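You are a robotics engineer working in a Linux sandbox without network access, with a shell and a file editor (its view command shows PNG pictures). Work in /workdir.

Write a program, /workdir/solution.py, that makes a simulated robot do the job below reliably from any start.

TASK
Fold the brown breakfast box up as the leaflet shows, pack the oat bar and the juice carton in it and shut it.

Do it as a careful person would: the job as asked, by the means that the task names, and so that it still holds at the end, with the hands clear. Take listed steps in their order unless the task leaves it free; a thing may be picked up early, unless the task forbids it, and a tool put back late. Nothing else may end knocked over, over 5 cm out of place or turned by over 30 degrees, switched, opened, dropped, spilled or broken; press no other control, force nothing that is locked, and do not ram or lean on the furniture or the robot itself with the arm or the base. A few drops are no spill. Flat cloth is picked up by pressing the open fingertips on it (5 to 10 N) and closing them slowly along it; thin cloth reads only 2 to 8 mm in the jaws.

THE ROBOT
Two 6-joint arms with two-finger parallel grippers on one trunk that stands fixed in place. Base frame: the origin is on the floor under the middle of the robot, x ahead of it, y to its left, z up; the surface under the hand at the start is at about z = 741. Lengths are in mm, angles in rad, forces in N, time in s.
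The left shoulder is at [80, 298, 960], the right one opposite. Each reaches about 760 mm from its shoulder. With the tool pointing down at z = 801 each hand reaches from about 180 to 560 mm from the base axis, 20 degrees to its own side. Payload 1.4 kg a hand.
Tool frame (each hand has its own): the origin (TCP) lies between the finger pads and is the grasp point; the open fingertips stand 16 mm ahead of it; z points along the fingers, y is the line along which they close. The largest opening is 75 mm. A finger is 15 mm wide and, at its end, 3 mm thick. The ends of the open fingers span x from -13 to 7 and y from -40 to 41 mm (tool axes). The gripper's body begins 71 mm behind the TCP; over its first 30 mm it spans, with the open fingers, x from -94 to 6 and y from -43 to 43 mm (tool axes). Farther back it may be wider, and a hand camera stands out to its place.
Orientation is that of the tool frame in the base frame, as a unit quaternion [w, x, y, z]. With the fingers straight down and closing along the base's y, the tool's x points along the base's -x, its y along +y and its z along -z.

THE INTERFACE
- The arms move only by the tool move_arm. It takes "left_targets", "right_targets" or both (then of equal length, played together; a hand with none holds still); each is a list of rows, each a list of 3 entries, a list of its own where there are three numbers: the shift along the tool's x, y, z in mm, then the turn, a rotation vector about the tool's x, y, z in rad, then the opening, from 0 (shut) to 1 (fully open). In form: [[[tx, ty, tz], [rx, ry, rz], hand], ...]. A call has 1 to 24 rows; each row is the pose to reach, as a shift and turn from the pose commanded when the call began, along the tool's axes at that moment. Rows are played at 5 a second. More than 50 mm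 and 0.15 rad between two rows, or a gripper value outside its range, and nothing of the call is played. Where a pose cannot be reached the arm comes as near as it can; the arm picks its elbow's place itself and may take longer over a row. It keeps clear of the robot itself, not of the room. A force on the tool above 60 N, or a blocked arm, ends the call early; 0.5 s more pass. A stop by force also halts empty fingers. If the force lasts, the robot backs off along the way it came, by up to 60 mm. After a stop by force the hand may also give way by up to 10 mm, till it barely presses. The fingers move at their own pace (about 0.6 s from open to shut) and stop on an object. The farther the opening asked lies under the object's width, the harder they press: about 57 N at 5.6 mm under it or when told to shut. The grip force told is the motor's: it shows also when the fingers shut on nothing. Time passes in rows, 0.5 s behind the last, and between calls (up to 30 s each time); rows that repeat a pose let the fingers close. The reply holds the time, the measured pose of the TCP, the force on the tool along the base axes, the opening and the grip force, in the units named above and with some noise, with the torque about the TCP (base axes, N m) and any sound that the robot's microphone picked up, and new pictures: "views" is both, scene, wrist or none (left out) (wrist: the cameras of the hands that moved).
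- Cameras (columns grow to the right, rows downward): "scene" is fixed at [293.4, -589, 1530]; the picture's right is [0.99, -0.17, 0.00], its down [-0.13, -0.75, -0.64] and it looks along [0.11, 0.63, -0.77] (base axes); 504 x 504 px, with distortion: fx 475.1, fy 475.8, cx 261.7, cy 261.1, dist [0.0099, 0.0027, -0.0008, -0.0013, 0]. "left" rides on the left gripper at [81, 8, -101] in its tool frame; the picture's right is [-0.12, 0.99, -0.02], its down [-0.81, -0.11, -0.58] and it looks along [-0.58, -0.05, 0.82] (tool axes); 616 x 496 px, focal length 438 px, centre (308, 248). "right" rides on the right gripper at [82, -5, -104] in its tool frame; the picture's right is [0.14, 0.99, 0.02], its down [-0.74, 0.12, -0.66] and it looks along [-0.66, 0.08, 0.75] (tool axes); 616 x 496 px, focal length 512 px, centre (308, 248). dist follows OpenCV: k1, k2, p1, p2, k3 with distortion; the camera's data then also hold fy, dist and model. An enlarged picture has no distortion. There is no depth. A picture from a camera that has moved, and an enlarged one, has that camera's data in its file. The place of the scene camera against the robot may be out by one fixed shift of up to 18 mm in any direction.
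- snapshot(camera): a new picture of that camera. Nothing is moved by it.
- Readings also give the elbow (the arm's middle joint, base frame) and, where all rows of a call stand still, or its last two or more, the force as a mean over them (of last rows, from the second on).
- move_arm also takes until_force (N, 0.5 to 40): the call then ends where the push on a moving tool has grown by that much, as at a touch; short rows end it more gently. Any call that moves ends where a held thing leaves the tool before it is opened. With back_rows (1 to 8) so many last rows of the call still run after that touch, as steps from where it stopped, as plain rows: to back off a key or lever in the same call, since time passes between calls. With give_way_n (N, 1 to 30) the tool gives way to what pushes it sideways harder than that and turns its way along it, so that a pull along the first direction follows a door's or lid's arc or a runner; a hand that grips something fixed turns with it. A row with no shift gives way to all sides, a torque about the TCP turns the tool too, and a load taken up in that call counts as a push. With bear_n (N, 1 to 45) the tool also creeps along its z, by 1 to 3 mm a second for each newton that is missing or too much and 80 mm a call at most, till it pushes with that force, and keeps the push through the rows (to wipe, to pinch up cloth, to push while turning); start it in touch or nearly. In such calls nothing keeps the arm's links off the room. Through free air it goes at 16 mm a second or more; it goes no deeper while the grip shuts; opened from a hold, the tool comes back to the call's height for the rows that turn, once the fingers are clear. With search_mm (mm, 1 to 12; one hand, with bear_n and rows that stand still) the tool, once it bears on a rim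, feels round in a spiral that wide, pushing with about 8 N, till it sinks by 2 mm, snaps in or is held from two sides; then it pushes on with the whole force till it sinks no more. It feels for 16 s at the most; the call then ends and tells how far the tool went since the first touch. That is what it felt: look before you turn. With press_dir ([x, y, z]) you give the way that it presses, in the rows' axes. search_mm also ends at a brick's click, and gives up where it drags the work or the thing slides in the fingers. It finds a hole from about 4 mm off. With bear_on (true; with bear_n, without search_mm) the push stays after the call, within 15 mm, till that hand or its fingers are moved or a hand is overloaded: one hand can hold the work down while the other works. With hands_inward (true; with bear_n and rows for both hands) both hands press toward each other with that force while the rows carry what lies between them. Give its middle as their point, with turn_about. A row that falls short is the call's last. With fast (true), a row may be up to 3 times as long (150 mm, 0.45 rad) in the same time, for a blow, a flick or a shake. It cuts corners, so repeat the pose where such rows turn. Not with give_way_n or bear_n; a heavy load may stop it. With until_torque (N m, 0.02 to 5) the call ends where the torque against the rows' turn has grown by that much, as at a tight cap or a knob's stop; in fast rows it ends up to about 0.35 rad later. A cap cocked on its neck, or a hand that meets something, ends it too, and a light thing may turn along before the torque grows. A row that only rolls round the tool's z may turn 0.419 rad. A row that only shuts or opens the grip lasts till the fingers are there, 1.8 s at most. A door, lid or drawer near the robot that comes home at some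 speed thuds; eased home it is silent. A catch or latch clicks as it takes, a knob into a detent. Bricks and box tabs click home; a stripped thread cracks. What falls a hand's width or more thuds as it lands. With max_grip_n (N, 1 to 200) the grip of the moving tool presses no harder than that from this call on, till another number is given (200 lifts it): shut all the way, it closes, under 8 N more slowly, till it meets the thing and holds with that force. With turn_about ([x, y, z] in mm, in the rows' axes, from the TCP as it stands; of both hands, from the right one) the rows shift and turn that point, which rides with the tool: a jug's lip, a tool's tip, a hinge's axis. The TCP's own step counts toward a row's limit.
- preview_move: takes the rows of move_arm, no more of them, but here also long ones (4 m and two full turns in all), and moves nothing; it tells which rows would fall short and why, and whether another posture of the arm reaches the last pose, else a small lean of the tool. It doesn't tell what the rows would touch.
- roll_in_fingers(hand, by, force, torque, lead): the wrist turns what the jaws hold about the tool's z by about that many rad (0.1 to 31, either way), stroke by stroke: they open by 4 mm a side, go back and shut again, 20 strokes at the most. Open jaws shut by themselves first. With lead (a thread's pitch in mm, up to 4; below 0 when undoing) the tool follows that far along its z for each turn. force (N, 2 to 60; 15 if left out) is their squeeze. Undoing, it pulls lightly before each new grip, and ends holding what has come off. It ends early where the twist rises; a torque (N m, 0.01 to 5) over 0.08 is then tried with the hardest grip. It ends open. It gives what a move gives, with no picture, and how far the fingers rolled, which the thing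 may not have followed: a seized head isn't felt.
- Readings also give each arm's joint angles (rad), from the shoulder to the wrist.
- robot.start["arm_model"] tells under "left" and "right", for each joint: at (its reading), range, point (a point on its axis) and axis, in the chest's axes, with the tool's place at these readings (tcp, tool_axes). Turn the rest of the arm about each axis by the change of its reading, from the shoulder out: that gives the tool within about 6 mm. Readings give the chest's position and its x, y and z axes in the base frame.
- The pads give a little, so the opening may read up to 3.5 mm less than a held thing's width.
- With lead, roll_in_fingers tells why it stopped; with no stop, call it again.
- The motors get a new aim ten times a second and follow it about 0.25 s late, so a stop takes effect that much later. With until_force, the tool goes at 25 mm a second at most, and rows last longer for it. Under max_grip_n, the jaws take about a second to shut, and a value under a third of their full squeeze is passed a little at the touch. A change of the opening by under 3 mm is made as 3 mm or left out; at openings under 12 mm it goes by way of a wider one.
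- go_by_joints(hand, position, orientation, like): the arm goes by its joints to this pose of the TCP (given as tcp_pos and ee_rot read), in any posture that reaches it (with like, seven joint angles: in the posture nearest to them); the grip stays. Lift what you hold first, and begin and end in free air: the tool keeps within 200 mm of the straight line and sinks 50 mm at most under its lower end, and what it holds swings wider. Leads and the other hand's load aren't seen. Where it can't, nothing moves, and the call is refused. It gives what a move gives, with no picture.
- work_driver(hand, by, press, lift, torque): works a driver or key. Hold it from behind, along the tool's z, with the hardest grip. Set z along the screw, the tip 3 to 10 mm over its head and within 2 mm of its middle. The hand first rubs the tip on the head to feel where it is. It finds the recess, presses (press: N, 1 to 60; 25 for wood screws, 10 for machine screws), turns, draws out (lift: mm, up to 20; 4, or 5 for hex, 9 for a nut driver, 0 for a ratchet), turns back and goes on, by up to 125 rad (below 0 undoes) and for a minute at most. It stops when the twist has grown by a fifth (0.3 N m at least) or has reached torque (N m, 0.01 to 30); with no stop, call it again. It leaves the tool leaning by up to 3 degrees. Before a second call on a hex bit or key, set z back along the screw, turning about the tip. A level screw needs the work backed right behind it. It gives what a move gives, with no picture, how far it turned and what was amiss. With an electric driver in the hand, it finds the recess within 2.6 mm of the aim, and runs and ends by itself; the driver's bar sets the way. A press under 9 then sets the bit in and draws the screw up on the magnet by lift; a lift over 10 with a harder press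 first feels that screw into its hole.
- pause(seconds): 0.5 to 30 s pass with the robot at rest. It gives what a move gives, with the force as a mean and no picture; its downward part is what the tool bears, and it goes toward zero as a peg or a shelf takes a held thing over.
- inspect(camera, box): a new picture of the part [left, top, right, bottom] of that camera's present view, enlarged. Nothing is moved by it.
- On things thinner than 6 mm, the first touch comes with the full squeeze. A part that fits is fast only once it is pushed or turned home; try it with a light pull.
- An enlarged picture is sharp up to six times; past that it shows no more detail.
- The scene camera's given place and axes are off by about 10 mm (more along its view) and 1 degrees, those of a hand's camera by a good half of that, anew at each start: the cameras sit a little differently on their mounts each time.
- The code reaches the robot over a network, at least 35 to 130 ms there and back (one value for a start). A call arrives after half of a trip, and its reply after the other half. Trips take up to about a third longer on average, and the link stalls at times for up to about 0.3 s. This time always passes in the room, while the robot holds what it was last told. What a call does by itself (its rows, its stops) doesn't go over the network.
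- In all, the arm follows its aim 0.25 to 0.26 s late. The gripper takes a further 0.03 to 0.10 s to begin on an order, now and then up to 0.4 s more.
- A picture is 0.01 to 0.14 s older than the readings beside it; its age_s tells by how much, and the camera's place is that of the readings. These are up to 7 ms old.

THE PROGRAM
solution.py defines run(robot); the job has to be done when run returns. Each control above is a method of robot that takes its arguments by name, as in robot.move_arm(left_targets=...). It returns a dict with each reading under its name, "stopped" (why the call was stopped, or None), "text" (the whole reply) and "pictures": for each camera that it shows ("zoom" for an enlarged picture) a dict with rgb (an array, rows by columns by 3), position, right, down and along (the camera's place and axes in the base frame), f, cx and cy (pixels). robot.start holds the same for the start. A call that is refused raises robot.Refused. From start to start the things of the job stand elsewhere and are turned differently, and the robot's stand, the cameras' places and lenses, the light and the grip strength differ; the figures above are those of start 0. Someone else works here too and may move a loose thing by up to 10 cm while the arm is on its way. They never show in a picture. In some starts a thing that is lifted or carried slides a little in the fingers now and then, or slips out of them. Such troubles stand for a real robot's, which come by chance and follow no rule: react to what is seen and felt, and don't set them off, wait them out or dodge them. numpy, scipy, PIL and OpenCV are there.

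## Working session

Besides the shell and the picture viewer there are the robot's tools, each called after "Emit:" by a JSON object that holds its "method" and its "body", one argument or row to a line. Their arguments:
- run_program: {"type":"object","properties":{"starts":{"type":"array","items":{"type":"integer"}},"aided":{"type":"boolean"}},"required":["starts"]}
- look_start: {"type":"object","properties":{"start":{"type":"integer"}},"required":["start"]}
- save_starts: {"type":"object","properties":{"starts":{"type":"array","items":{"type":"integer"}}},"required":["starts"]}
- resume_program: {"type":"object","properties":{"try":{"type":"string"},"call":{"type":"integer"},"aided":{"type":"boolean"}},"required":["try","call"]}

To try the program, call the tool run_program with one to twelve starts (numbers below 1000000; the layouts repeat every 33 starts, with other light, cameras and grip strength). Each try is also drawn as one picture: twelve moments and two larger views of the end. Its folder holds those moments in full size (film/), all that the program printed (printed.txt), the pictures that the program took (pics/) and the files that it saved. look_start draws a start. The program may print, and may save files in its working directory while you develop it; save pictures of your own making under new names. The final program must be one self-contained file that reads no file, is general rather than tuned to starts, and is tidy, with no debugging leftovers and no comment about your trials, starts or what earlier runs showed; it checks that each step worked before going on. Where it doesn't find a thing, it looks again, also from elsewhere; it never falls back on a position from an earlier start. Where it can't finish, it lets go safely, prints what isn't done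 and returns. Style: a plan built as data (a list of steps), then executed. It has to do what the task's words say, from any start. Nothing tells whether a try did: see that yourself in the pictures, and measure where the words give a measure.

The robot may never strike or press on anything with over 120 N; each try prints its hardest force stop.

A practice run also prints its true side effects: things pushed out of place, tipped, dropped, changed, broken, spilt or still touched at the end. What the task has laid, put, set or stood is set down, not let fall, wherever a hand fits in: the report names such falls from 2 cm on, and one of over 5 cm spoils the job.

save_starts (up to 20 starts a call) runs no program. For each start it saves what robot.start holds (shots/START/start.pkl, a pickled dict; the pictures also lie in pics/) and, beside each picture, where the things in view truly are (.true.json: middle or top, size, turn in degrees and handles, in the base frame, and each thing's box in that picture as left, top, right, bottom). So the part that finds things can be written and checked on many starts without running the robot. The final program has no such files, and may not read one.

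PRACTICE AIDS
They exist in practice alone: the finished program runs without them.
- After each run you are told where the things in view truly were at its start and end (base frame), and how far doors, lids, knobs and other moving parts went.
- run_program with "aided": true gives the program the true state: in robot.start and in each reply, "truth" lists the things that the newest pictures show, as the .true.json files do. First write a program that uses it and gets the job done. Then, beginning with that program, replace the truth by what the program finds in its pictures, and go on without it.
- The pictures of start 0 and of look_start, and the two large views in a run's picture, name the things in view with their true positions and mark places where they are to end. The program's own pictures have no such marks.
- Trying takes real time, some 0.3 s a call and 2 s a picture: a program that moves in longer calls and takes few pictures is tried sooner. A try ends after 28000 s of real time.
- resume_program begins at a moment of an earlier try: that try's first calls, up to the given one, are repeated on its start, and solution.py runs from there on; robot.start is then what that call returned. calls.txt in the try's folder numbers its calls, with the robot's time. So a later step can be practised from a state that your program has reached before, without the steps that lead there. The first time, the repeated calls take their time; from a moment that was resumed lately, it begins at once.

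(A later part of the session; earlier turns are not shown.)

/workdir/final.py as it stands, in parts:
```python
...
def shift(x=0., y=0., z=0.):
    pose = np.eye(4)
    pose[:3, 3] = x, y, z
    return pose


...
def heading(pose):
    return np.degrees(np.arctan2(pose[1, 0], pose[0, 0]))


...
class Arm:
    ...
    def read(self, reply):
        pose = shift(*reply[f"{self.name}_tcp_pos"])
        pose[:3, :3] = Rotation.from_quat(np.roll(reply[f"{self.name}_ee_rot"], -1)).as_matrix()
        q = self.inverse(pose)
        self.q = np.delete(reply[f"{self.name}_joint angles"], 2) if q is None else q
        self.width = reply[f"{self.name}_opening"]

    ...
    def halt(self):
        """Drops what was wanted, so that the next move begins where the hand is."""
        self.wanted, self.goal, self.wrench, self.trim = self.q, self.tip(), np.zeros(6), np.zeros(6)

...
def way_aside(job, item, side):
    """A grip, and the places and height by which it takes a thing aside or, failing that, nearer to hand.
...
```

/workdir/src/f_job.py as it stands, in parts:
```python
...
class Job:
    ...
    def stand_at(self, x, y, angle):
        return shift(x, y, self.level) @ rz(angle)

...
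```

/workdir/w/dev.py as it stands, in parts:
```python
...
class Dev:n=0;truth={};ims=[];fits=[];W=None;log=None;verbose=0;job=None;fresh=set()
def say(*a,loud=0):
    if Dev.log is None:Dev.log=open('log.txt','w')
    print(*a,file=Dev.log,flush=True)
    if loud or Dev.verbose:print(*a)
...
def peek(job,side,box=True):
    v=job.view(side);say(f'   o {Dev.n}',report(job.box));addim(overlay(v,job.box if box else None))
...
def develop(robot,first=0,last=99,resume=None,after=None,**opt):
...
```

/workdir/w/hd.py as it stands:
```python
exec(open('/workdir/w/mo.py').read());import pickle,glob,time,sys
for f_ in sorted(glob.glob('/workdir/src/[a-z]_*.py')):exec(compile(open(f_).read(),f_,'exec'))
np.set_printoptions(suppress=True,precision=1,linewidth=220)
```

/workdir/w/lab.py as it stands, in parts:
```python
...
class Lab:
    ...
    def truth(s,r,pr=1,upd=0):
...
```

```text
truly, at the end (base frame, mm): brown breakfast box right wall top middle [430.0, -96.0, 802.0], turned to 84.9 degrees (shut 90.0, open 0.0); brown breakfast box left wall top middle [424.0, 115.0, 802.0], turned to 83.7 degrees (shut 90.0, open 0.0); brown breakfast box right lid wing middle [430.0, -88.0, 773.0], turned to 89.1 degrees (shut 90.0, open 0.0); brown breakfast box right inner wall middle [430.0, -92.0, 768.0], turned to 94.5 degrees (shut 90.0, open 0.0); brown breakfast box right outer wall middle [431.0, -99.0, 767.0], turned to 89.6 degrees (shut 90.0, open 0.0); brown breakfast box lid middle [428.0, 10.0, 799.0], turned to 91.0 degrees (shut 90.0, open 0.0); brown breakfast box left lid wing middle [425.0, 107.0, 773.0], turned to 89.1 degrees (shut 90.0, open 0.0); brown breakfast box left front ear middle [388.0, 114.0, 766.0], turned to 89.6 degrees (shut 90.0, open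 0.0); brown breakfast box left inner wall middle [425.0, 111.0, 768.0], turned to 95.7 degrees (shut 90.0, open 0.0); brown breakfast box left outer wall middle [424.0, 118.0, 767.0], turned to 89.6 degrees (shut 90.0, open 0.0); brown breakfast box front wall middle [361.0, 8.0, 767.0], turned to 89.3 degrees (shut 90.0, open 0.0); brown breakfast box tuck flap middle [364.0, 8.0, 766.0], turned to 88.7 degrees (shut 90.0, open 0.0); brown breakfast box back wall middle [493.0, 12.0, 767.0], turned to 91.1 degrees (shut 90.0, open 0.0); leaflet middle [800.0, 100.0, 864.0], turned -84.0 degrees
truly, parts that move: brown breakfast box left back ear turns from 90 (shut) to 0 (open) degrees: 0 at the start, -2 to 140.4 on the way, 89.6 at the end; brown breakfast box left lid wing turns from 90 (shut) to 0 (open) degrees: 0 at the start, 0 to 96.3 on the way, 89.1 at the end; brown breakfast box left outer wall turns from 90 (shut) to 0 (open) degrees: 0 at the start, -1 to 90.4 on the way, 89.6 at the end; brown breakfast box left wall top turns from 90 (shut) to 0 (open) degrees: 0 at the start, 0 to 98.4 on the way, 83.7 at the end; brown breakfast box left inner wall turns from 90 (shut) to 0 (open) degrees: 0 at the start, 0 to 109.9 on the way, 95.7 at the end; brown breakfast box back wall turns from 90 (shut) to 0 (open) degrees: -0 at the start, -0 to 96 on the way, 91.1 at the end; brown breakfast box lid turns from 90 (shut) to 0 (open) degrees: -0 at the start, -3 to 91 on the way, 91 at the end; brown breakfast box left front ear turns from 90 (shut) to 0 (open) degrees: -0 at the start, -75.6 to 145.5 on the way, 89.6 at the end
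done 1986s

start 41: the program ran to its end; ended at 1305 s after 550 calls; force stops 0; side effects: none; picture: runs/118_start41/film.png
truly, at the start (base frame, mm): brown breakfast box middle [368.0, 199.0, 748.0], turned -149.0 degrees; oat bar middle [274.0, 440.0, 756.0], turned -49.0 degrees; brown breakfast box inside top [370.0, 196.0, 750.0], turned -149.0 degrees; juice carton middle [326.0, -316.0, 761.0], turned -115.0 degrees; brown breakfast box front wall middle [316.0, 285.0, 748.0], turned to 0.0 degrees (shut 90.0, open 0.0); brown breakfast box right front ear middle [201.0, 214.0, 748.0], turned to -0.0 degrees (shut 90.0, open 0.0); brown breakfast box right outer wall middle [246.0, 125.0, 748.0], turned to 0.0 degrees (shut 90.0, open 0.0); brown breakfast box left front ear middle [432.0, 354.0, 748.0], turned to -0.0 degrees (shut 90.0, open 0.0); brown breakfast box right wall top middle [214.0, 105.0, 748.0], turned to 0.0 degrees (shut 90.0, open 0.0); brown breakfast box right inner wall middle [182.0, 86.0, 748.0], turned to 0.0 degrees (shut 90.0, open 0.0); brown breakfast box left outer wall middle [490.0, 273.0, 748.0], turned to 0.0 degrees (shut 90.0, open 0.0); brown breakfast box back wall middle [421.0, 113.0, 748.0], turned to -0.0 degrees (shut 90.0, open 0.0); brown breakfast box right back ear middle [305.0, 44.0, 748.0], turned to 0.0 degrees (shut 90.0, open 0.0); brown breakfast box left wall top middle [523.0, 293.0, 748.0], turned to 0.0 degrees (shut 90.0, open 0.0); brown breakfast box left inner wall middle [555.0, 312.0, 748.0], turned to 0.0 degrees (shut 90.0, open 0.0); brown breakfast box left back ear middle [535.0, 184.0, 748.0], turned to 0.0 degrees (shut 90.0, open 0.0)
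truly, at the end (base frame, mm): brown breakfast box right wall top middle [436.0, -98.0, 817.0], turned to 88.4 degrees (shut 90.0, open 0.0); brown breakfast box left wall top middle [433.0, 113.0, 817.0], turned to 86.0 degrees (shut 90.0, open 0.0); brown breakfast box right lid wing middle [436.0, -90.0, 789.0], turned to 89.1 degrees (shut 90.0, open 0.0); brown breakfast box left lid wing middle [433.0, 105.0, 789.0], turned to 89.1 degrees (shut 90.0, open 0.0); brown breakfast box right inner wall middle [436.0, -94.0, 783.0], turned to 91.0 degrees (shut 90.0, open 0.0); brown breakfast box right outer wall middle [436.0, -101.0, 783.0], turned to 89.6 degrees (shut 90.0, open 0.0); brown breakfast box left inner wall middle [433.0, 109.0, 784.0], turned to 93.4 degrees (shut 90.0, open 0.0); brown breakfast box left outer wall middle [433.0, 116.0, 783.0], turned to 89.6 degrees (shut 90.0, open 0.0); brown breakfast box lid middle [435.0, 8.0, 815.0], turned to 91.0 degrees (shut 90.0, open 0.0); brown breakfast box front wall middle [368.0, 6.0, 782.0], turned to 89.3 degrees (shut 90.0, open 0.0); brown breakfast box tuck flap middle [371.0, 7.0, 781.0], turned to 88.7 degrees (shut 90.0, open 0.0); brown breakfast box back wall middle [500.0, 9.0, 783.0], turned to 91.1 degrees (shut 90.0, open 0.0); leaflet middle [746.0, -19.0, 879.0], turned -92.0 degrees
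truly, parts that move: brown breakfast box front wall turns from 90 (shut) to 0 (open) degrees: 0 at the start, -1.5 to 161.4 on the way, 89.3 at the end; brown breakfast box right front ear turns from 90 (shut) to 0 (open) degrees: -0 at the start, -74.2 to 140.8 on the way, 89.6 at the end; brown breakfast box right outer wall turns from 90 (shut) to 0 (open) degrees: 0 at the start, -1.8 to 90.4 on the way, 89.6 at the end; brown breakfast box left front ear turns from 90 (shut) to 0 (open) degrees: -0 at the start, -74.2 to 146.7 on the way, 89.6 at the end; brown breakfast box right wall top turns from 90 (shut) to 0 (open) degrees: 0 at the start, 0 to 99.5 on the way, 88.4 at the end; brown breakfast box right inner wall turns from 90 (shut) to 0 (open) degrees: 0 at the start, 0 to 110.1 on the way, 91 at the end; brown breakfast box left outer wall turns from 90 (shut) to 0 (open) degrees: 0 at the start, -0.9 to 90.4 on the way, 89.6 at the end; brown breakfast box back wall turns from 90 (shut) to 0 (open) degrees: -0 at the start, -0 to 95.9 on the way, 91.1 at the end
Could not lay the oat bar ready (attempt 1): stopped in row 7 (left hand): the held thing left the tool; the commanded pose is now the measured one.
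done 2059s

start 42: the program ran to its end; ended at 1282 s after 532 calls; force stops 0; side effects: none; picture: runs/118_start42/film.png
truly, at the start (base frame, mm): brown breakfast box middle [447.0, 127.0, 738.0], turned -131.0 degrees; oat bar middle [456.0, 507.0, 745.0], turned -110.0 degrees; brown breakfast box inside top [450.0, 124.0, 739.0], turned -131.0 degrees; juice carton middle [432.0, -228.0, 752.0], turned -33.0 degrees; brown breakfast box right inner wall middle [302.0, -37.0, 738.0], turned to 0.0 degrees (shut 90.0, open 0.0); brown breakfast box right wall top middle [327.0, -9.0, 738.0], turned to 0.0 degrees (shut 90.0, open 0.0); brown breakfast box right outer wall middle [352.0, 20.0, 738.0], turned to 0.0 degrees (shut 90.0, open 0.0); brown breakfast box right front ear middle [283.0, 92.0, 738.0], turned to -0.0 degrees (shut 90.0, open 0.0); brown breakfast box front wall middle [371.0, 194.0, 738.0], turned to 0.0 degrees (shut 90.0, open 0.0); brown breakfast box right back ear middle [432.0, -40.0, 738.0], turned to 0.0 degrees (shut 90.0, open 0.0); brown breakfast box left front ear middle [461.0, 294.0, 738.0], turned to -0.0 degrees (shut 90.0, open 0.0); brown breakfast box right lid wing middle [516.0, -99.0, 738.0], turned to 0.0 degrees (shut 90.0, open 0.0); brown breakfast box left outer wall middle [542.0, 234.0, 738.0], turned to 0.0 degrees (shut 90.0, open 0.0); brown breakfast box back wall middle [523.0, 60.0, 738.0], turned to -0.0 degrees (shut 90.0, open 0.0); brown breakfast box left wall top middle [567.0, 262.0, 738.0], turned to 0.0 degrees (shut 90.0, open 0.0); brown breakfast box left inner wall middle [591.0, 290.0, 738.0], turned to 0.0 degrees (shut 90.0, open 0.0)
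truly, at the end (base frame, mm): brown breakfast box right wall top middle [431.0, -102.0, 806.0], turned to 94.6 degrees (shut 90.0, open 0.0); brown breakfast box left wall top middle [431.0, 108.0, 807.0], turned to 83.9 degrees (shut 90.0, open 0.0); brown breakfast box left lid wing middle [431.0, 100.0, 778.0], turned to 89.1 degrees (shut 90.0, open 0.0); brown breakfast box right lid wing middle [431.0, -95.0, 778.0], turned to 89.1 degrees (shut 90.0, open 0.0); brown breakfast box left inner wall middle [431.0, 104.0, 773.0], turned to 95.5 degrees (shut 90.0, open 0.0); brown breakfast box right outer wall middle [431.0, -106.0, 772.0], turned to 89.6 degrees (shut 90.0, open 0.0); brown breakfast box left outer wall middle [431.0, 111.0, 772.0], turned to 89.6 degrees (shut 90.0, open 0.0); brown breakfast box right inner wall middle [431.0, -99.0, 772.0], turned to 84.8 degrees (shut 90.0, open 0.0); brown breakfast box lid middle [431.0, 3.0, 804.0], turned to 91.0 degrees (shut 90.0, open 0.0); brown breakfast box front wall middle [364.0, 3.0, 772.0], turned to 89.3 degrees (shut 90.0, open 0.0); brown breakfast box tuck flap middle [367.0, 3.0, 771.0], turned to 88.7 degrees (shut 90.0, open 0.0); brown breakfast box back wall middle [497.0, 3.0, 772.0], turned to 91.1 degrees (shut 90.0, open 0.0)
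truly, parts that move: brown breakfast box right inner wall turns from 90 (shut) to 0 (open) degrees: 0 at the start, 0 to 110.2 on the way, 84.8 at the end; brown breakfast box right wall top turns from 90 (shut) to 0 (open) degrees: 0 at the start, 0 to 94.9 on the way, 94.6 at the end; brown breakfast box right outer wall turns from 90 (shut) to 0 (open) degrees: 0 at the start, -2.2 to 90.4 on the way, 89.6 at the end; brown breakfast box right front ear turns from 90 (shut) to 0 (open) degrees: -0 at the start, -76.8 to 140.5 on the way, 89.6 at the end; brown breakfast box front wall turns from 90 (shut) to 0 (open) degrees: 0 at the start, -0.6 to 162 on the way, 89.3 at the end; brown breakfast box right back ear turns from 90 (shut) to 0 (open) degrees: 0 at the start, 0 to 143.8 on the way, 89.6 at the end; brown breakfast box left front ear turns from 90 (shut) to 0 (open) degrees: -0 at the start, -76.8 to 146 on the way, 89.6 at the end; brown breakfast box right lid wing turns from 90 (shut) to 0 (open) degrees: 0 at the start, 0 to 90.3 on the way, 89.1 at the end
done 2029s

start 43: the program ran to its end; ended at 1356 s after 552 calls; force stops 0; side effects: none; picture: runs/118_start43/film.png
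truly, at the start (base frame, mm): brown breakfast box middle [376.0, -82.0, 734.0], turned -31.0 degrees; oat bar middle [482.0, 293.0, 741.0], turned -29.0 degrees; brown breakfast box inside top [378.0, -78.0, 736.0], turned -31.0 degrees; juice carton middle [363.0, -406.0, 747.0], turned -59.0 degrees; brown breakfast box front wall middle [325.0, -168.0, 734.0], turned to 0.0 degrees (shut 90.0, open 0.0); brown breakfast box right front ear middle [441.0, -236.0, 734.0], turned to -0.0 degrees (shut 90.0, open 0.0); brown breakfast box right outer wall middle [499.0, -155.0, 734.0], turned to 0.0 degrees (shut 90.0, open 0.0); brown breakfast box left front ear middle [209.0, -98.0, 734.0], turned to -0.0 degrees (shut 90.0, open 0.0); brown breakfast box right wall top middle [532.0, -174.0, 734.0], turned to 0.0 degrees (shut 90.0, open 0.0); brown breakfast box left outer wall middle [253.0, -9.0, 734.0], turned to -0.0 degrees (shut 90.0, open 0.0); brown breakfast box back wall middle [428.0, 5.0, 734.0], turned to -0.0 degrees (shut 90.0, open 0.0); brown breakfast box right inner wall middle [564.0, -193.0, 734.0], turned to 0.0 degrees (shut 90.0, open 0.0); brown breakfast box right back ear middle [543.0, -65.0, 734.0], turned to 0.0 degrees (shut 90.0, open 0.0); brown breakfast box left wall top middle [221.0, 11.0, 734.0], turned to -0.0 degrees (shut 90.0, open 0.0); brown breakfast box left back ear middle [311.0, 73.0, 734.0], turned to 0.0 degrees (shut 90.0, open 0.0); brown breakfast box left inner wall middle [189.0, 30.0, 734.0], turned to -0.0 degrees (shut 90.0, open 0.0)
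truly, at the end (base frame, mm): brown breakfast box right wall top middle [432.0, -87.0, 803.0], turned to 88.0 degrees (shut 90.0, open 0.0); brown breakfast box left wall top middle [427.0, 124.0, 803.0], turned to 84.7 degrees (shut 90.0, open 0.0); brown breakfast box right lid wing middle [432.0, -79.0, 775.0], turned to 89.1 degrees (shut 90.0, open 0.0); brown breakfast box right outer wall middle [432.0, -90.0, 769.0], turned to 89.6 degrees (shut 90.0, open 0.0); brown breakfast box right inner wall middle [432.0, -83.0, 769.0], turned to 91.4 degrees (shut 90.0, open 0.0); brown breakfast box lid middle [429.0, 19.0, 801.0], turned to 91.0 degrees (shut 90.0, open 0.0); brown breakfast box left lid wing middle [427.0, 116.0, 775.0], turned to 89.1 degrees (shut 90.0, open 0.0); brown breakfast box left inner wall middle [427.0, 120.0, 770.0], turned to 94.7 degrees (shut 90.0, open 0.0); brown breakfast box left outer wall middle [426.0, 127.0, 769.0], turned to 89.6 degrees (shut 90.0, open 0.0); brown breakfast box front wall middle [362.0, 17.0, 768.0], turned to 89.3 degrees (shut 90.0, open 0.0); brown breakfast box tuck flap middle [365.0, 17.0, 767.0], turned to 88.7 degrees (shut 90.0, open 0.0); brown breakfast box back wall middle [495.0, 20.0, 769.0], turned to 91.1 degrees (shut 90.0, open 0.0); leaflet middle [826.0, -45.0, 865.0], turned -93.0 degrees
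truly, parts that move: brown breakfast box front wall turns from 90 (shut) to 0 (open) degrees: 0 at the start, -0.9 to 162.1 on the way, 89.3 at the end; brown breakfast box right front ear turns from 90 (shut) to 0 (open) degrees: -0 at the start, -77 to 141 on the way, 89.6 at the end; brown breakfast box right outer wall turns from 90 (shut) to 0 (open) degrees: 0 at the start, -2.3 to 90.4 on the way, 89.6 at the end; brown breakfast box left front ear turns from 90 (shut) to 0 (open) degrees: -0 at the start, -77 to 143.4 on the way, 89.6 at the end; brown breakfast box right wall top turns from 90 (shut) to 0 (open) degrees: 0 at the start, 0 to 96.4 on the way, 88 at the end; brown breakfast box left outer wall turns from 90 (shut) to 0 (open) degrees: -0 at the start, -1.2 to 90.4 on the way, 89.6 at the end; brown breakfast box back wall turns from 90 (shut) to 0 (open) degrees: -0 at the start, -0.1 to 95.3 on the way, 91.1 at the end; brown breakfast box right inner wall turns from 90 (shut) to 0 (open) degrees: 0 at the start, 0 to 111.4 on the way, 91.4 at the end
Could not fold the right back ear in (attempt 1): the ear does not stay folded.
done 2321s

start 12: the program ran to its end; ended at 1224 s after 514 calls; force stops 0; side effects: none; picture: runs/118_start12/film.png
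truly, at the start (base frame, mm): brown breakfast box middle [393.0, 104.0, 743.0], turned -89.0 degrees; oat bar middle [391.0, -240.0, 751.0], turned -13.0 degrees; brown breakfast box inside top [397.0, 104.0, 745.0], turned -89.0 degrees; juice carton middle [257.0, 445.0, 756.0], turned 154.0 degrees; brown breakfast box right front ear middle [297.0, -33.0, 743.0], turned to -0.0 degrees (shut 90.0, open 0.0); brown breakfast box right outer wall middle [396.0, -39.0, 743.0], turned to 0.0 degrees (shut 90.0, open 0.0); brown breakfast box front wall middle [293.0, 102.0, 743.0], turned to 0.0 degrees (shut 90.0, open 0.0); brown breakfast box right wall top middle [397.0, -77.0, 743.0], turned to 0.0 degrees (shut 90.0, open 0.0); brown breakfast box left wall top middle [390.0, 284.0, 743.0], turned to 0.0 degrees (shut 90.0, open 0.0); brown breakfast box right inner wall middle [398.0, -114.0, 743.0], turned to 0.0 degrees (shut 90.0, open 0.0); brown breakfast box left inner wall middle [389.0, 322.0, 743.0], turned to 0.0 degrees (shut 90.0, open 0.0); brown breakfast box left outer wall middle [390.0, 247.0, 743.0], turned to 0.0 degrees (shut 90.0, open 0.0); brown breakfast box left front ear middle [291.0, 236.0, 743.0], turned to -0.0 degrees (shut 90.0, open 0.0); brown breakfast box left back ear middle [490.0, 241.0, 743.0], turned to 0.0 degrees (shut 90.0, open 0.0); brown breakfast box right back ear middle [496.0, -29.0, 743.0], turned to 0.0 degrees (shut 90.0, open 0.0); brown breakfast box back wall middle [495.0, 106.0, 743.0], turned to -0.0 degrees (shut 90.0, open 0.0)
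truly, at the end (base frame, mm): brown breakfast box left wall top middle [433.0, 105.0, 813.0], turned to 83.9 degrees (shut 90.0, open 0.0); brown breakfast box right wall top middle [449.0, -105.0, 813.0], turned to 82.6 degrees (shut 90.0, open 0.0); brown breakfast box left lid wing middle [434.0, 97.0, 784.0], turned to 89.1 degrees (shut 90.0, open 0.0); brown breakfast box left inner wall middle [433.0, 101.0, 779.0], turned to 95.5 degrees (shut 90.0, open 0.0); brown breakfast box left outer wall middle [433.0, 108.0, 778.0], turned to 89.6 degrees (shut 90.0, open 0.0); brown breakfast box lid middle [441.0, 0.0, 810.0], turned to 91.0 degrees (shut 90.0, open 0.0); brown breakfast box right inner wall middle [449.0, -101.0, 779.0], turned to 96.8 degrees (shut 90.0, open 0.0); brown breakfast box right outer wall middle [449.0, -108.0, 778.0], turned to 89.6 degrees (shut 90.0, open 0.0); brown breakfast box front wall middle [374.0, -5.0, 778.0], turned to 89.3 degrees (shut 90.0, open 0.0); brown breakfast box tuck flap middle [377.0, -5.0, 777.0], turned to 88.7 degrees (shut 90.0, open 0.0); brown breakfast box back wall middle [507.0, 5.0, 778.0], turned to 91.1 degrees (shut 90.0, open 0.0); leaflet middle [814.0, 191.0, 875.0], turned -83.0 degrees
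truly, parts that move: brown breakfast box right front ear turns from 90 (shut) to 0 (open) degrees: -0 at the start, -76.5 to 140 on the way, 89.6 at the end; brown breakfast box right outer wall turns from 90 (shut) to 0 (open) degrees: 0 at the start, -2.2 to 90.4 on the way, 89.6 at the end; brown breakfast box front wall turns from 90 (shut) to 0 (open) degrees: 0 at the start, 0 to 162 on the way, 89.3 at the end; brown breakfast box right wall top turns from 90 (shut) to 0 (open) degrees: 0 at the start, 0 to 95 on the way, 82.6 at the end; brown breakfast box left wall top turns from 90 (shut) to 0 (open) degrees: 0 at the start, 0 to 98.8 on the way, 83.9 at the end; brown breakfast box right inner wall turns from 90 (shut) to 0 (open) degrees: 0 at the start, 0 to 108.3 on the way, 96.8 at the end; brown breakfast box left inner wall turns from 90 (shut) to 0 (open) degrees: 0 at the start, 0 to 108.2 on the way, 95.5 at the end; brown breakfast box left outer wall turns from 90 (shut) to 0 (open) degrees: 0 at the start, -1.1 to 90.4 on the way, 89.6 at the end
done 2011s

start 49: the program ran to its end; ended at 1279 s after 524 calls; force stops 0; side effects: none; picture: runs/118_start49/film.png
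truly, at the start (base frame, mm): brown breakfast box middle [339.0, -93.0, 733.0], turned -90.0 degrees; oat bar middle [369.0, 262.0, 740.0], turned -113.0 degrees; brown breakfast box inside top [343.0, -93.0, 734.0], turned -90.0 degrees; juice carton middle [493.0, -380.0, 747.0], turned 143.0 degrees; brown breakfast box left front ear middle [238.0, 41.0, 733.0], turned to -0.0 degrees (shut 90.0, open 0.0); brown breakfast box left outer wall middle [338.0, 50.0, 733.0], turned to 0.0 degrees (shut 90.0, open 0.0); brown breakfast box left wall top middle [338.0, 88.0, 733.0], turned to 0.0 degrees (shut 90.0, open 0.0); brown breakfast box left inner wall middle [337.0, 125.0, 733.0], turned to 0.0 degrees (shut 90.0, open 0.0); brown breakfast box front wall middle [238.0, -94.0, 733.0], turned to 0.0 degrees (shut 90.0, open 0.0); brown breakfast box left back ear middle [438.0, 43.0, 733.0], turned to 0.0 degrees (shut 90.0, open 0.0); brown breakfast box back wall middle [440.0, -92.0, 733.0], turned to -0.0 degrees (shut 90.0, open 0.0); brown breakfast box right inner wall middle [341.0, -311.0, 733.0], turned to 0.0 degrees (shut 90.0, open 0.0); brown breakfast box left lid wing middle [540.0, 31.0, 733.0], turned to 0.0 degrees (shut 90.0, open 0.0); brown breakfast box right wall top middle [341.0, -274.0, 733.0], turned to 0.0 degrees (shut 90.0, open 0.0); brown breakfast box right front ear middle [241.0, -229.0, 733.0], turned to -0.0 degrees (shut 90.0, open 0.0); brown breakfast box right outer wall middle [340.0, -236.0, 733.0], turned to 0.0 degrees (shut 90.0, open 0.0)
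truly, at the end (base frame, mm): brown breakfast box middle [437.0, 14.0, 733.0], turned -95.0 degrees; juice carton middle [420.0, -21.0, 750.0], turned 174.0 degrees; brown breakfast box right lid wing middle [426.0, -83.0, 818.0], turned to 88.3 degrees (shut 90.0, open 0.0); brown breakfast box right wall top middle [428.0, -91.0, 802.0], turned to 86.7 degrees (shut 90.0, open 0.0); brown breakfast box right outer wall middle [427.0, -94.0, 767.0], turned to 89.6 degrees (shut 90.0, open 0.0); brown breakfast box right inner wall middle [428.0, -87.0, 768.0], turned to 92.7 degrees (shut 90.0, open 0.0); brown breakfast box tuck flap middle [367.0, 20.0, 870.0], turned to 45.2 degrees (shut 90.0, open 0.0); brown breakfast box left lid wing middle [444.0, 111.0, 818.0], turned to 88.3 degrees (shut 90.0, open 0.0); brown breakfast box lid middle [450.0, 12.0, 839.0], turned to 55.1 degrees (shut 90.0, open 0.0); brown breakfast box left wall top middle [447.0, 118.0, 801.0], turned to 94.8 degrees (shut 90.0, open 0.0); brown breakfast box front wall middle [371.0, 20.0, 767.0], turned to 89.5 degrees (shut 90.0, open 0.0); brown breakfast box left outer wall middle [447.0, 122.0, 767.0], turned to 89.6 degrees (shut 90.0, open 0.0); brown breakfast box back wall middle [503.0, 8.0, 767.0], turned to 90.0 degrees (shut 90.0, open 0.0); leaflet middle [790.0, -153.0, 864.0], turned -95.0 degrees
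truly, parts that move: brown breakfast box left front ear turns from 90 (shut) to 0 (open) degrees: -0 at the start, -76.7 to 146.3 on the way, 89.6 at the end; brown breakfast box left outer wall turns from 90 (shut) to 0 (open) degrees: 0 at the start, -1.2 to 90.4 on the way, 89.6 at the end; brown breakfast box left wall top turns from 90 (shut) to 0 (open) degrees: 0 at the start, 0 to 99.6 on the way, 94.8 at the end; brown breakfast box left inner wall turns from 90 (shut) to 0 (open) degrees: 0 at the start, 0 to 110.2 on the way, 84.6 at the end; brown breakfast box front wall turns from 90 (shut) to 0 (open) degrees: 0 at the start, -0.7 to 162 on the way, 89.5 at the end; brown breakfast box left back ear turns from 90 (shut) to 0 (open) degrees: 0 at the start, -0.8 to 145.7 on the way, 89.6 at the end; brown breakfast box back wall turns from 90 (shut) to 0 (open) degrees: -0 at the start, -0.2 to 95.2 on the way, 90 at the end; brown breakfast box right inner wall turns from 90 (shut) to 0 (open) degrees: 0 at the start, 0 to 110.3 on the way, 92.7 at the end
Could not tuck the flap in (attempt 1): the right arm cannot reach [379. -92. 869.].
Could not tuck the flap in (attempt 2): the right arm cannot reach [379. -92. 869.].
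Could not tuck the flap in (attempt 3): the right arm cannot reach [379. -92. 869.].
TROUBLE 524 could not tuck the flap in ['carry_out:45']

start 51: the program ran to its end; ended at 850 s after 329 calls; force stops 0; side effects: togo back is still touched; togo left back ear is still touched; togo right inner is still touched; picture: runs/118_start51/film.png
truly, at the start (base frame, mm): brown breakfast box middle [359.0, 132.0, 740.0], turned -102.0 degrees; oat bar middle [291.0, 489.0, 748.0], turned -36.0 degrees; brown breakfast box inside top [363.0, 132.0, 742.0], turned -102.0 degrees; juice carton middle [449.0, -300.0, 755.0], turned -154.0 degrees; brown breakfast box left front ear middle [291.0, 286.0, 740.0], turned to -0.0 degrees (shut 90.0, open 0.0); brown breakfast box left outer wall middle [390.0, 272.0, 740.0], turned to 0.0 degrees (shut 90.0, open 0.0); brown breakfast box left wall top middle [398.0, 309.0, 740.0], turned to 0.0 degrees (shut 90.0, open 0.0); brown breakfast box front wall middle [261.0, 154.0, 740.0], turned to 0.0 degrees (shut 90.0, open 0.0); brown breakfast box left inner wall middle [406.0, 345.0, 740.0], turned to 0.0 degrees (shut 90.0, open 0.0); brown breakfast box left back ear middle [486.0, 243.0, 740.0], turned to 0.0 degrees (shut 90.0, open 0.0); brown breakfast box back wall middle [458.0, 111.0, 740.0], turned to -0.0 degrees (shut 90.0, open 0.0); brown breakfast box right front ear middle [233.0, 22.0, 740.0], turned to -0.0 degrees (shut 90.0, open 0.0); brown breakfast box right inner wall middle [312.0, -81.0, 740.0], turned to 0.0 degrees (shut 90.0, open 0.0); brown breakfast box right outer wall middle [328.0, -7.0, 740.0], turned to 0.0 degrees (shut 90.0, open 0.0); brown breakfast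 box left lid wing middle [582.0, 209.0, 740.0], turned to 0.0 degrees (shut 90.0, open 0.0); brown breakfast box right wall top middle [320.0, -44.0, 740.0], turned to 0.0 degrees (shut 90.0, open 0.0)
truly, at the end (base frame, mm): brown breakfast box middle [488.0, 4.0, 740.0], turned -82.0 degrees; oat bar middle [579.0, 340.0, 748.0], turned 4.0 degrees; brown breakfast box inside top [492.0, 5.0, 742.0], turned -82.0 degrees; brown breakfast box right front ear middle [464.0, -106.0, 776.0], turned to 89.0 degrees (shut 90.0, open 0.0); brown breakfast box left back ear middle [539.0, 148.0, 773.0], turned to 0.1 degrees (shut 90.0, open 0.0); brown breakfast box right inner wall middle [508.0, -137.0, 763.0], turned to 87.9 degrees (shut 90.0, open 0.0); brown breakfast box right back ear middle [542.0, -95.0, 776.0], turned to 89.2 degrees (shut 90.0, open 0.0); brown breakfast box right outer wall middle [508.0, -137.0, 746.0], turned to 10.2 degrees (shut 90.0, open 0.0); brown breakfast box right wall top middle [512.0, -171.0, 756.0], turned to 74.9 degrees (shut 90.0, open 0.0); brown breakfast box left lid wing middle [551.0, 137.0, 874.0], turned to 0.0 degrees (shut 90.0, open 0.0); brown breakfast box left outer wall middle [468.0, 146.0, 740.0], turned to 0.5 degrees (shut 90.0, open 0.0); brown breakfast box back wall middle [557.0, 14.0, 775.0], turned to 84.1 degrees (shut 90.0, open 0.0); brown breakfast box right lid wing middle [585.0, -107.0, 874.0], turned to 0.0 degrees (shut 90.0, open 0.0); brown breakfast box left wall top middle [463.0, 183.0, 741.0], turned to 1.2 degrees (shut 90.0, open 0.0); brown breakfast box lid middle [568.0, 15.0, 873.0], turned to -0.1 degrees (shut 90.0, open 0.0); brown breakfast box front wall middle [419.0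, -5.0, 774.0], turned to 85.2 degrees (shut 90.0, open 0.0)
truly, parts that move: brown breakfast box left front ear turns from 90 (shut) to 0 (open) degrees: -0 at the start, -76.2 to 1.3 on the way, -43.3 at the end; brown breakfast box left outer wall turns from 90 (shut) to 0 (open) degrees: 0 at the start, -0.6 to 2.1 on the way, 0.5 at the end; brown breakfast box left wall top turns from 90 (shut) to 0 (open) degrees: 0 at the start, 0 to 5.5 on the way, 1.2 at the end; brown breakfast box front wall turns from 90 (shut) to 0 (open) degrees: 0 at the start, -0.9 to 161.9 on the way, 85.2 at the end; brown breakfast box left inner wall turns from 90 (shut) to 0 (open) degrees: 0 at the start, 0 to 1.8 on the way, 1.1 at the end; brown breakfast box left back ear turns from 90 (shut) to 0 (open) degrees: 0 at the start, -3.4 to 0.8 on the way, 0.1 at the end; brown breakfast box back wall turns from 90 (shut) to 0 (open) degrees: -0 at the start, -0 to 95.5 on the way, 84.1 at the end; brown breakfast box right front ear turns from 90 (shut) to 0 (open) degrees: -0 at the start, -76.2 to 141.9 on the way, 89 at the end
Could not fold the right back ear in (attempt 1): the ear does not stay folded.
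Could not roll the right side wall over its ears (attempt 1): the tabs did not click.
Could not roll the right side wall over its ears (attempt 2): the side wall has slipped off the finger.
Could not roll the right side wall over its ears (attempt 3): the side wall has slipped off the finger.
TROUBLE 329 could not roll the right side wall over its ears ['carry_out:45']
```

```bash
cd /workdir && grep -n 'crack\|thud' runs/118*/log.txt | cut -c1-150; RUN=118_start37 w/lg | grep -B12 -A3 crack | cut -c1-140
```

```text
runs/118_start37/log.txt:19:   !! 116 ['heard: crack']
89 l [0 0 8] e[-0.2 1.8 -0.5] f[0. -0.3 -0.5] w59.0
92 l [-371 152 8] e[0.3 1.2 1.2] f[0. 0.2 -1.5] w36.5
93 l [585 335 759] e[-2.3 -0.5 -2.5] f[-0.6 0.1 3.2] w36.5
94 l [585 335 747] e[-6.6 -0.7 0.4] f[0.7 0.1 0.4] w36.5
95 l [-442 225 8] e[1. -5.8 -5. ] f[-0.1 0.1 2.2] w74.5
96 l [572 334 795] e[0.9 0.5 0.7] f[-0.3 -0. 0.5] w74.5
 i 100 oat bar 0.7 [577.3 334.1] 4 [102.9 35.2 17.6] ERR [-0.3 0.4 0.3] -0 true size [106.0, 37.0, 17.0]
== 100: 2 put the juice carton aside
 i 104 juice carton 42.0 [414.2 -460.4] 149 [96.7 36.3 55.9] ERR [67.4 -46.8 12.5] 59 true size [51.0, 87.0, 32.0]
 i 109 juice carton 1.1 [347.1 -412.8] 89 [85.6 49.8 31. ] ERR [0.3 0.8 0. ] 0 true size [51.0, 87.0, 32.0]
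112 r [-2 0 8] e[0. 3.2 -0.7] f[0.1 -0.5 -0.7] w75.1
115 r [324 45 8] e[-0.8 1.7 1.1] f[0.3 0. -1.5] w49.5
 !! 116 ['heard: crack']
116 r [587 -335 759] e[3.8 -0.2 4.2] f[-1. 0. 3.1] w43.7
117 r [587 -335 747] e[3.1 0. 14.4] f[1. -0.1 -3.5] w43.7
118 r [226 278 8] e[-0.7 -2. -2.6] f[0. 0. 0.5] w74.7
```

```bash
cd /workdir && sed -n '110,120p' runs/118_start37/calls.txt | cut -c1-220; for f in runs/118*/log.txt; do echo -n "$(echo $f | cut -d/ -f2 | cut -c10-): "; sed -n '/== .*: 1 /,/== .*: 3 /p;/== .*: 4 /,/== .*: 6 /p;/== .*: 16 /,/== .*: 17 /p;/== .*: 18 /,/== .*: 19 /p' $f | grep -oE ' w(2[5-9]|[345][0-9])\.[0-9]$' | tr -d ' w' | tr '\n' ' '; echo; done
```

```text
110 262.3 s move_arm
111 262.5 s snapshot
112 264.2 s move_arm
113 265.2 s move_arm
114 266.3 s move_arm
115 269.7 s move_arm
116 274.8 s move_arm
117 275.8 s move_arm
118 277.5 s move_arm
119 279.1 s move_arm
120 282.2 s move_arm
12: 38.7 38.7 39.0 42.2 42.2 42.2 30.4 29.4 29.4 38.7 38.7 38.7 47.7 47.7 29.4 29.4 29.4 42.6 42.6 42.6 51.8 51.8 
33: 37.9 37.9 37.9 46.9 46.9 47.2 30.1 29.7 29.7 37.9 37.9 38.1 47.0 47.0 30.2 29.5 29.5 46.9 46.9 47.2 56.1 56.1 
35: 40.5 40.5 40.6 47.5 47.5 47.5 40.5 40.5 40.5 40.5 40.5 40.5 49.4 49.4 29.7 29.5 29.5 47.9 47.9 47.9 56.8 56.8 
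36: 39.5 39.5 39.5 47.8 47.7 47.8 39.5 39.5 39.5 39.5 39.5 39.5 48.5 48.5 30.1 29.6 29.6 47.7 47.7 47.8 56.8 56.8 
37: 59.0 36.5 36.5 36.5 49.5 43.7 43.7 58.9 36.5 36.5 36.5 45.5 45.5 29.5 29.7 29.7 43.7 43.7 43.7 52.7 52.7 
39: 38.7 38.7 38.9 55.6 55.2 55.1 51.6 51.6 51.5 39.0 39.0 39.0 48.0 48.0 30.4 29.6 29.6 51.4 51.4 51.4 
40: 36.7 36.7 36.7 44.4 44.4 44.4 36.7 36.7 36.7 59.0 36.9 36.9 36.9 45.9 45.9 29.6 29.8 29.8 44.4 44.4 44.4 53.4 53.4 
41: 37.7 37.7 37.7 44.2 44.2 44.4 37.7 37.7 37.7 37.7 37.7 37.7 37.7 46.8 46.8 29.9 29.8 29.8 44.2 44.2 44.2 53.2 53.2 
42: 38.5 38.5 38.5 45.1 45.1 45.1 38.5 38.5 38.5 38.5 38.5 38.5 47.5 47.5 29.9 29.6 29.6 45.1 45.1 45.1 54.1 54.1 
43: 37.5 37.5 37.5 49.6 49.6 49.3 37.5 37.5 37.5 46.5 46.5 30.1 29.4 29.4 49.3 49.3 49.3 58.3 58.3 
49: 40.3 40.3 40.3 44.3 44.3 44.3 40.3 40.3 40.3 49.7 49.7 30.2 29.5 29.5 44.6 44.6 44.6 53.6 53.6 
51: 37.2 37.2 37.2 51.3 51.3 51.3 
```

```bash
cd /workdir && cat > solution.py <<'EOF'
exec(open('/workdir/w/dev.py').read())
TRIES=1
def b(job):
    def tell(r):say(Dev.n,r['right_opening'],r['right_grip_force'],r['right_ft_force'],'crack' in r['text'],loud=1)
    r=Dev.robot.start;tell(r);tell(job.rig.call('pause',seconds=1))
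    for a in job.arms.values():a.read(r);a.command=a.q;a.halt();a.in_step=False
    arm=job.arms[1];arm.opening=0;item=job.items['juice carton'];item.pose=job.stand_at(347.1,-412.8,89);item.size=np.array([85.6,49.8,31])
    grip,places,lift=way_aside(job,item,1);say(grip,lift,[round(heading(p)) for p in places],loud=1)
    def play(s,rows,**k):
        while rows[arm]:
            pl(s,{arm:rows[arm][:4]});rows={arm:rows[arm][4:]};peek(job,1,False);t=Dev.truth['juice carton'];tell(L[0]);say('    ',t['centre'],t['tilt'],t['yaw'],loud=1)
    c=Rig.call;L=[0]
    def call(s,control,**k):
        r=c(s,control,**k)
        if control=='move_arm':L[0]=r
        return r
    Rig.call=call;pl=Rig.play;Rig.play=play
    carried=[At(place@shift(z=lift)@grip,force=(0,0,1.3)) for place in places]
    peek(job,1,False);job.go(1,carried[0],*carried,frame=BASE,speed=80)
def run(robot):develop(robot,first=2,last=2,resume=('118_start37',100),before=b)
EOF
```

```text
(no output)
```

Emit:
{"method": "resume_program", "body": {
  "try": "118_start37",
  "call": 115,
  "aided": true
}}

```text
start 37: the program crashed; ended at 275 s after 3 calls; force stops 0; side effects: none; picture: runs/119_start37/film.png
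truly, at the start (base frame, mm): brown breakfast box middle [322.0, -91.0, 738.0], turned -95.0 degrees; oat bar middle [503.0, 266.0, 745.0], turned 84.0 degrees; brown breakfast box inside top [326.0, -91.0, 739.0], turned -95.0 degrees; juice carton middle [341.0, -416.0, 752.0], turned -1.0 degrees; brown breakfast box right outer wall middle [311.0, -234.0, 738.0], turned to 0.0 degrees (shut 90.0, open 0.0); brown breakfast box right wall top middle [308.0, -271.0, 738.0], turned to 0.0 degrees (shut 90.0, open 0.0); brown breakfast box right back ear middle [411.0, -234.0, 738.0], turned to 0.0 degrees (shut 90.0, open 0.0); brown breakfast box right inner wall middle [305.0, -309.0, 738.0], turned to 0.0 degrees (shut 90.0, open 0.0); brown breakfast box right front ear middle [212.0, -218.0, 738.0], turned to -0.0 degrees (shut 90.0, open 0.0); brown breakfast box back wall middle [423.0, -99.0, 738.0], turned to -0.0 degrees (shut 90.0, open 0.0); brown breakfast box front wall middle [221.0, -83.0, 738.0], turned to 0.0 degrees (shut 90.0, open 0.0); brown breakfast box right lid wing middle [513.0, -230.0, 738.0], turned to 0.0 degrees (shut 90.0, open 0.0); brown breakfast box lid middle [522.0, -107.0, 738.0], turned to -0.0 degrees (shut 90.0, open 0.0); brown breakfast box left outer wall middle [333.0, 51.0, 738.0], turned to 0.0 degrees (shut 90.0, open 0.0); brown breakfast box left back ear middle [432.0, 36.0, 738.0], turned to 0.0 degrees (shut 90.0, open 0.0); brown breakfast box left front ear middle [233.0, 51.0, 738.0], turned to -0.0 degrees (shut 90.0, open 0.0)
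truly, at the end (base frame, mm): brown breakfast box middle [322.0, -91.0, 738.0], turned -95.0 degrees; oat bar middle [573.0, 331.0, 745.0], turned -176.0 degrees; brown breakfast box inside top [326.0, -91.0, 739.0], turned -95.0 degrees; juice carton middle [360.0, -419.0, 752.0], turned 0.0 degrees; brown breakfast box right inner wall middle [305.0, -309.0, 738.0], turned to 0.0 degrees (shut 90.0, open 0.0); brown breakfast box right wall top middle [308.0, -271.0, 738.0], turned to 0.0 degrees (shut 90.0, open 0.0); brown breakfast box right outer wall middle [311.0, -234.0, 738.0], turned to 0.0 degrees (shut 90.0, open 0.0); brown breakfast box right front ear middle [212.0, -218.0, 738.0], turned to -0.0 degrees (shut 90.0, open 0.0); brown breakfast box left inner wall middle [339.0, 126.0, 738.0], turned to 0.0 degrees (shut 90.0, open 0.0); brown breakfast box left wall top middle [336.0, 89.0, 738.0], turned to 0.0 degrees (shut 90.0, open 0.0); brown breakfast box left lid wing middle [532.0, 16.0, 738.0], turned to 0.0 degrees (shut 90.0, open 0.0); brown breakfast box left outer wall middle [333.0, 51.0, 738.0], turned to 0.0 degrees (shut 90.0, open 0.0); brown breakfast box lid middle [522.0, -107.0, 738.0], turned to -0.0 degrees (shut 90.0, open 0.0); brown breakfast box front wall middle [221.0, -83.0, 738.0], turned to 0.0 degrees (shut 90.0, open 0.0); brown breakfast box left front ear middle [233.0, 51.0, 738.0], turned to -0.0 degrees (shut 90.0, open 0.0); brown breakfast box tuck flap middle [617.0, -115.0, 738.0], turned to -0.0 degrees (shut 90.0, open 0.0)
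truly, parts that move: brown breakfast box right outer wall turns from 90 (shut) to 0 (open) degrees: 0 at the start, 0 to 0 on the way, 0 at the end; brown breakfast box right wall top turns from 90 (shut) to 0 (open) degrees: 0 at the start, 0 to 0 on the way, 0 at the end; brown breakfast box right back ear turns from 90 (shut) to 0 (open) degrees: 0 at the start, 0 to 0 on the way, 0 at the end; brown breakfast box right inner wall turns from 90 (shut) to 0 (open) degrees: 0 at the start, 0 to 0 on the way, 0 at the end; brown breakfast box right front ear turns from 90 (shut) to 0 (open) degrees: -0 at the start, -0 to -0 on the way, -0 at the end; brown breakfast box back wall turns from 90 (shut) to 0 (open) degrees: -0 at the start, -0 to -0 on the way, -0 at the end; brown breakfast box front wall turns from 90 (shut) to 0 (open) degrees: 0 at the start, 0 to 0 on the way, 0 at the end; brown breakfast box right lid wing turns from 90 (shut) to 0 (open) degrees: 0 at the start, 0 to 0 on the way, 0 at the end
100 49.5 6.5 [1.4, -1.4, 0.0] False
101 49.5 6.9 [1.3, -0.5, 0.0] False
[[ 1.  -0.  -0.3 -2. ]
 [-0.  -1.   0.   0. ]
 [-0.3  0.  -1.   8. ]
 [ 0.   0.   0.   1. ]] 12 [89, 106, 124, 141, 159, 176]
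Traceback (most recent call last):
  File "solution.py", line 20, in run
    def run(robot):develop(robot,first=2,last=2,resume=('118_start37',100),before=b)
                   ~~~~~~~^^^^^^^^^^^^^^^^^^^^^^^^^^^^^^^^^^^^^^^^^^^^^^^^^^^^^^^^^^
  File "<string>", line 112, in develop
  File "solution.py", line 19, in b
    peek(job,1,False);job.go(1,carried[0],*carried,frame=BASE,speed=80)
                      ~~~~~~^^^^^^^^^^^^^^^^^^^^^^^^^^^^^^^^^^^^^^^^^^^
  File "/workdir/src/f_job.py", line 48, in go
    self.together({side: path}, **options)
    ~~~~~~~~~~~~~^^^^^^^^^^^^^^^^^^^^^^^^^
  File "<string>", line 77, in together
  File "/workdir/src/f_job.py", line 52, in together
    self.rig.move({self.arms[side]: path for side, path in paths.items()}, frame, **options)
    ~~~~~~~~~~~~~^^^^^^^^^^^^^^^^^^^^^^^^^^^^^^^^^^^^^^^^^^^^^^^^^^^^^^^^^^^^^^^^^^^^^^^^^^^
  File "/workdir/src/c_arm.py", line 318, in move
    self.play({arm: steps + steps[-1:] * dwell for arm, steps in rows.items()}, **options)
    ~~~~~~~~~^^^^^^^^^^^^^^^^^^^^^^^^^^^^^^^^^^^^^^^^^^^^^^^^^^^^^^^^^^^^^^^^^^^^^^^^^^^^^
  File "solution.py", line 11, in play
    pl(s,{arm:rows[arm][:4]});rows={arm:rows[arm][4:]};peek(job,1,False);t=Dev.truth['juice carton'];tell(L[0]);say('    ',t['centre'],t['tilt'],t['yaw'],loud=1)
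    ~~^^^^^^^^^^^^^^^^^^^^^^^
  File "/workdir/src/c_arm.py", line 281, in play
    raise (Slip if slid else Trouble)(reason)
<run_path>.Slip: stopped in row 4 (right hand): the held thing left the tool; the commanded pose is now the measured one
```

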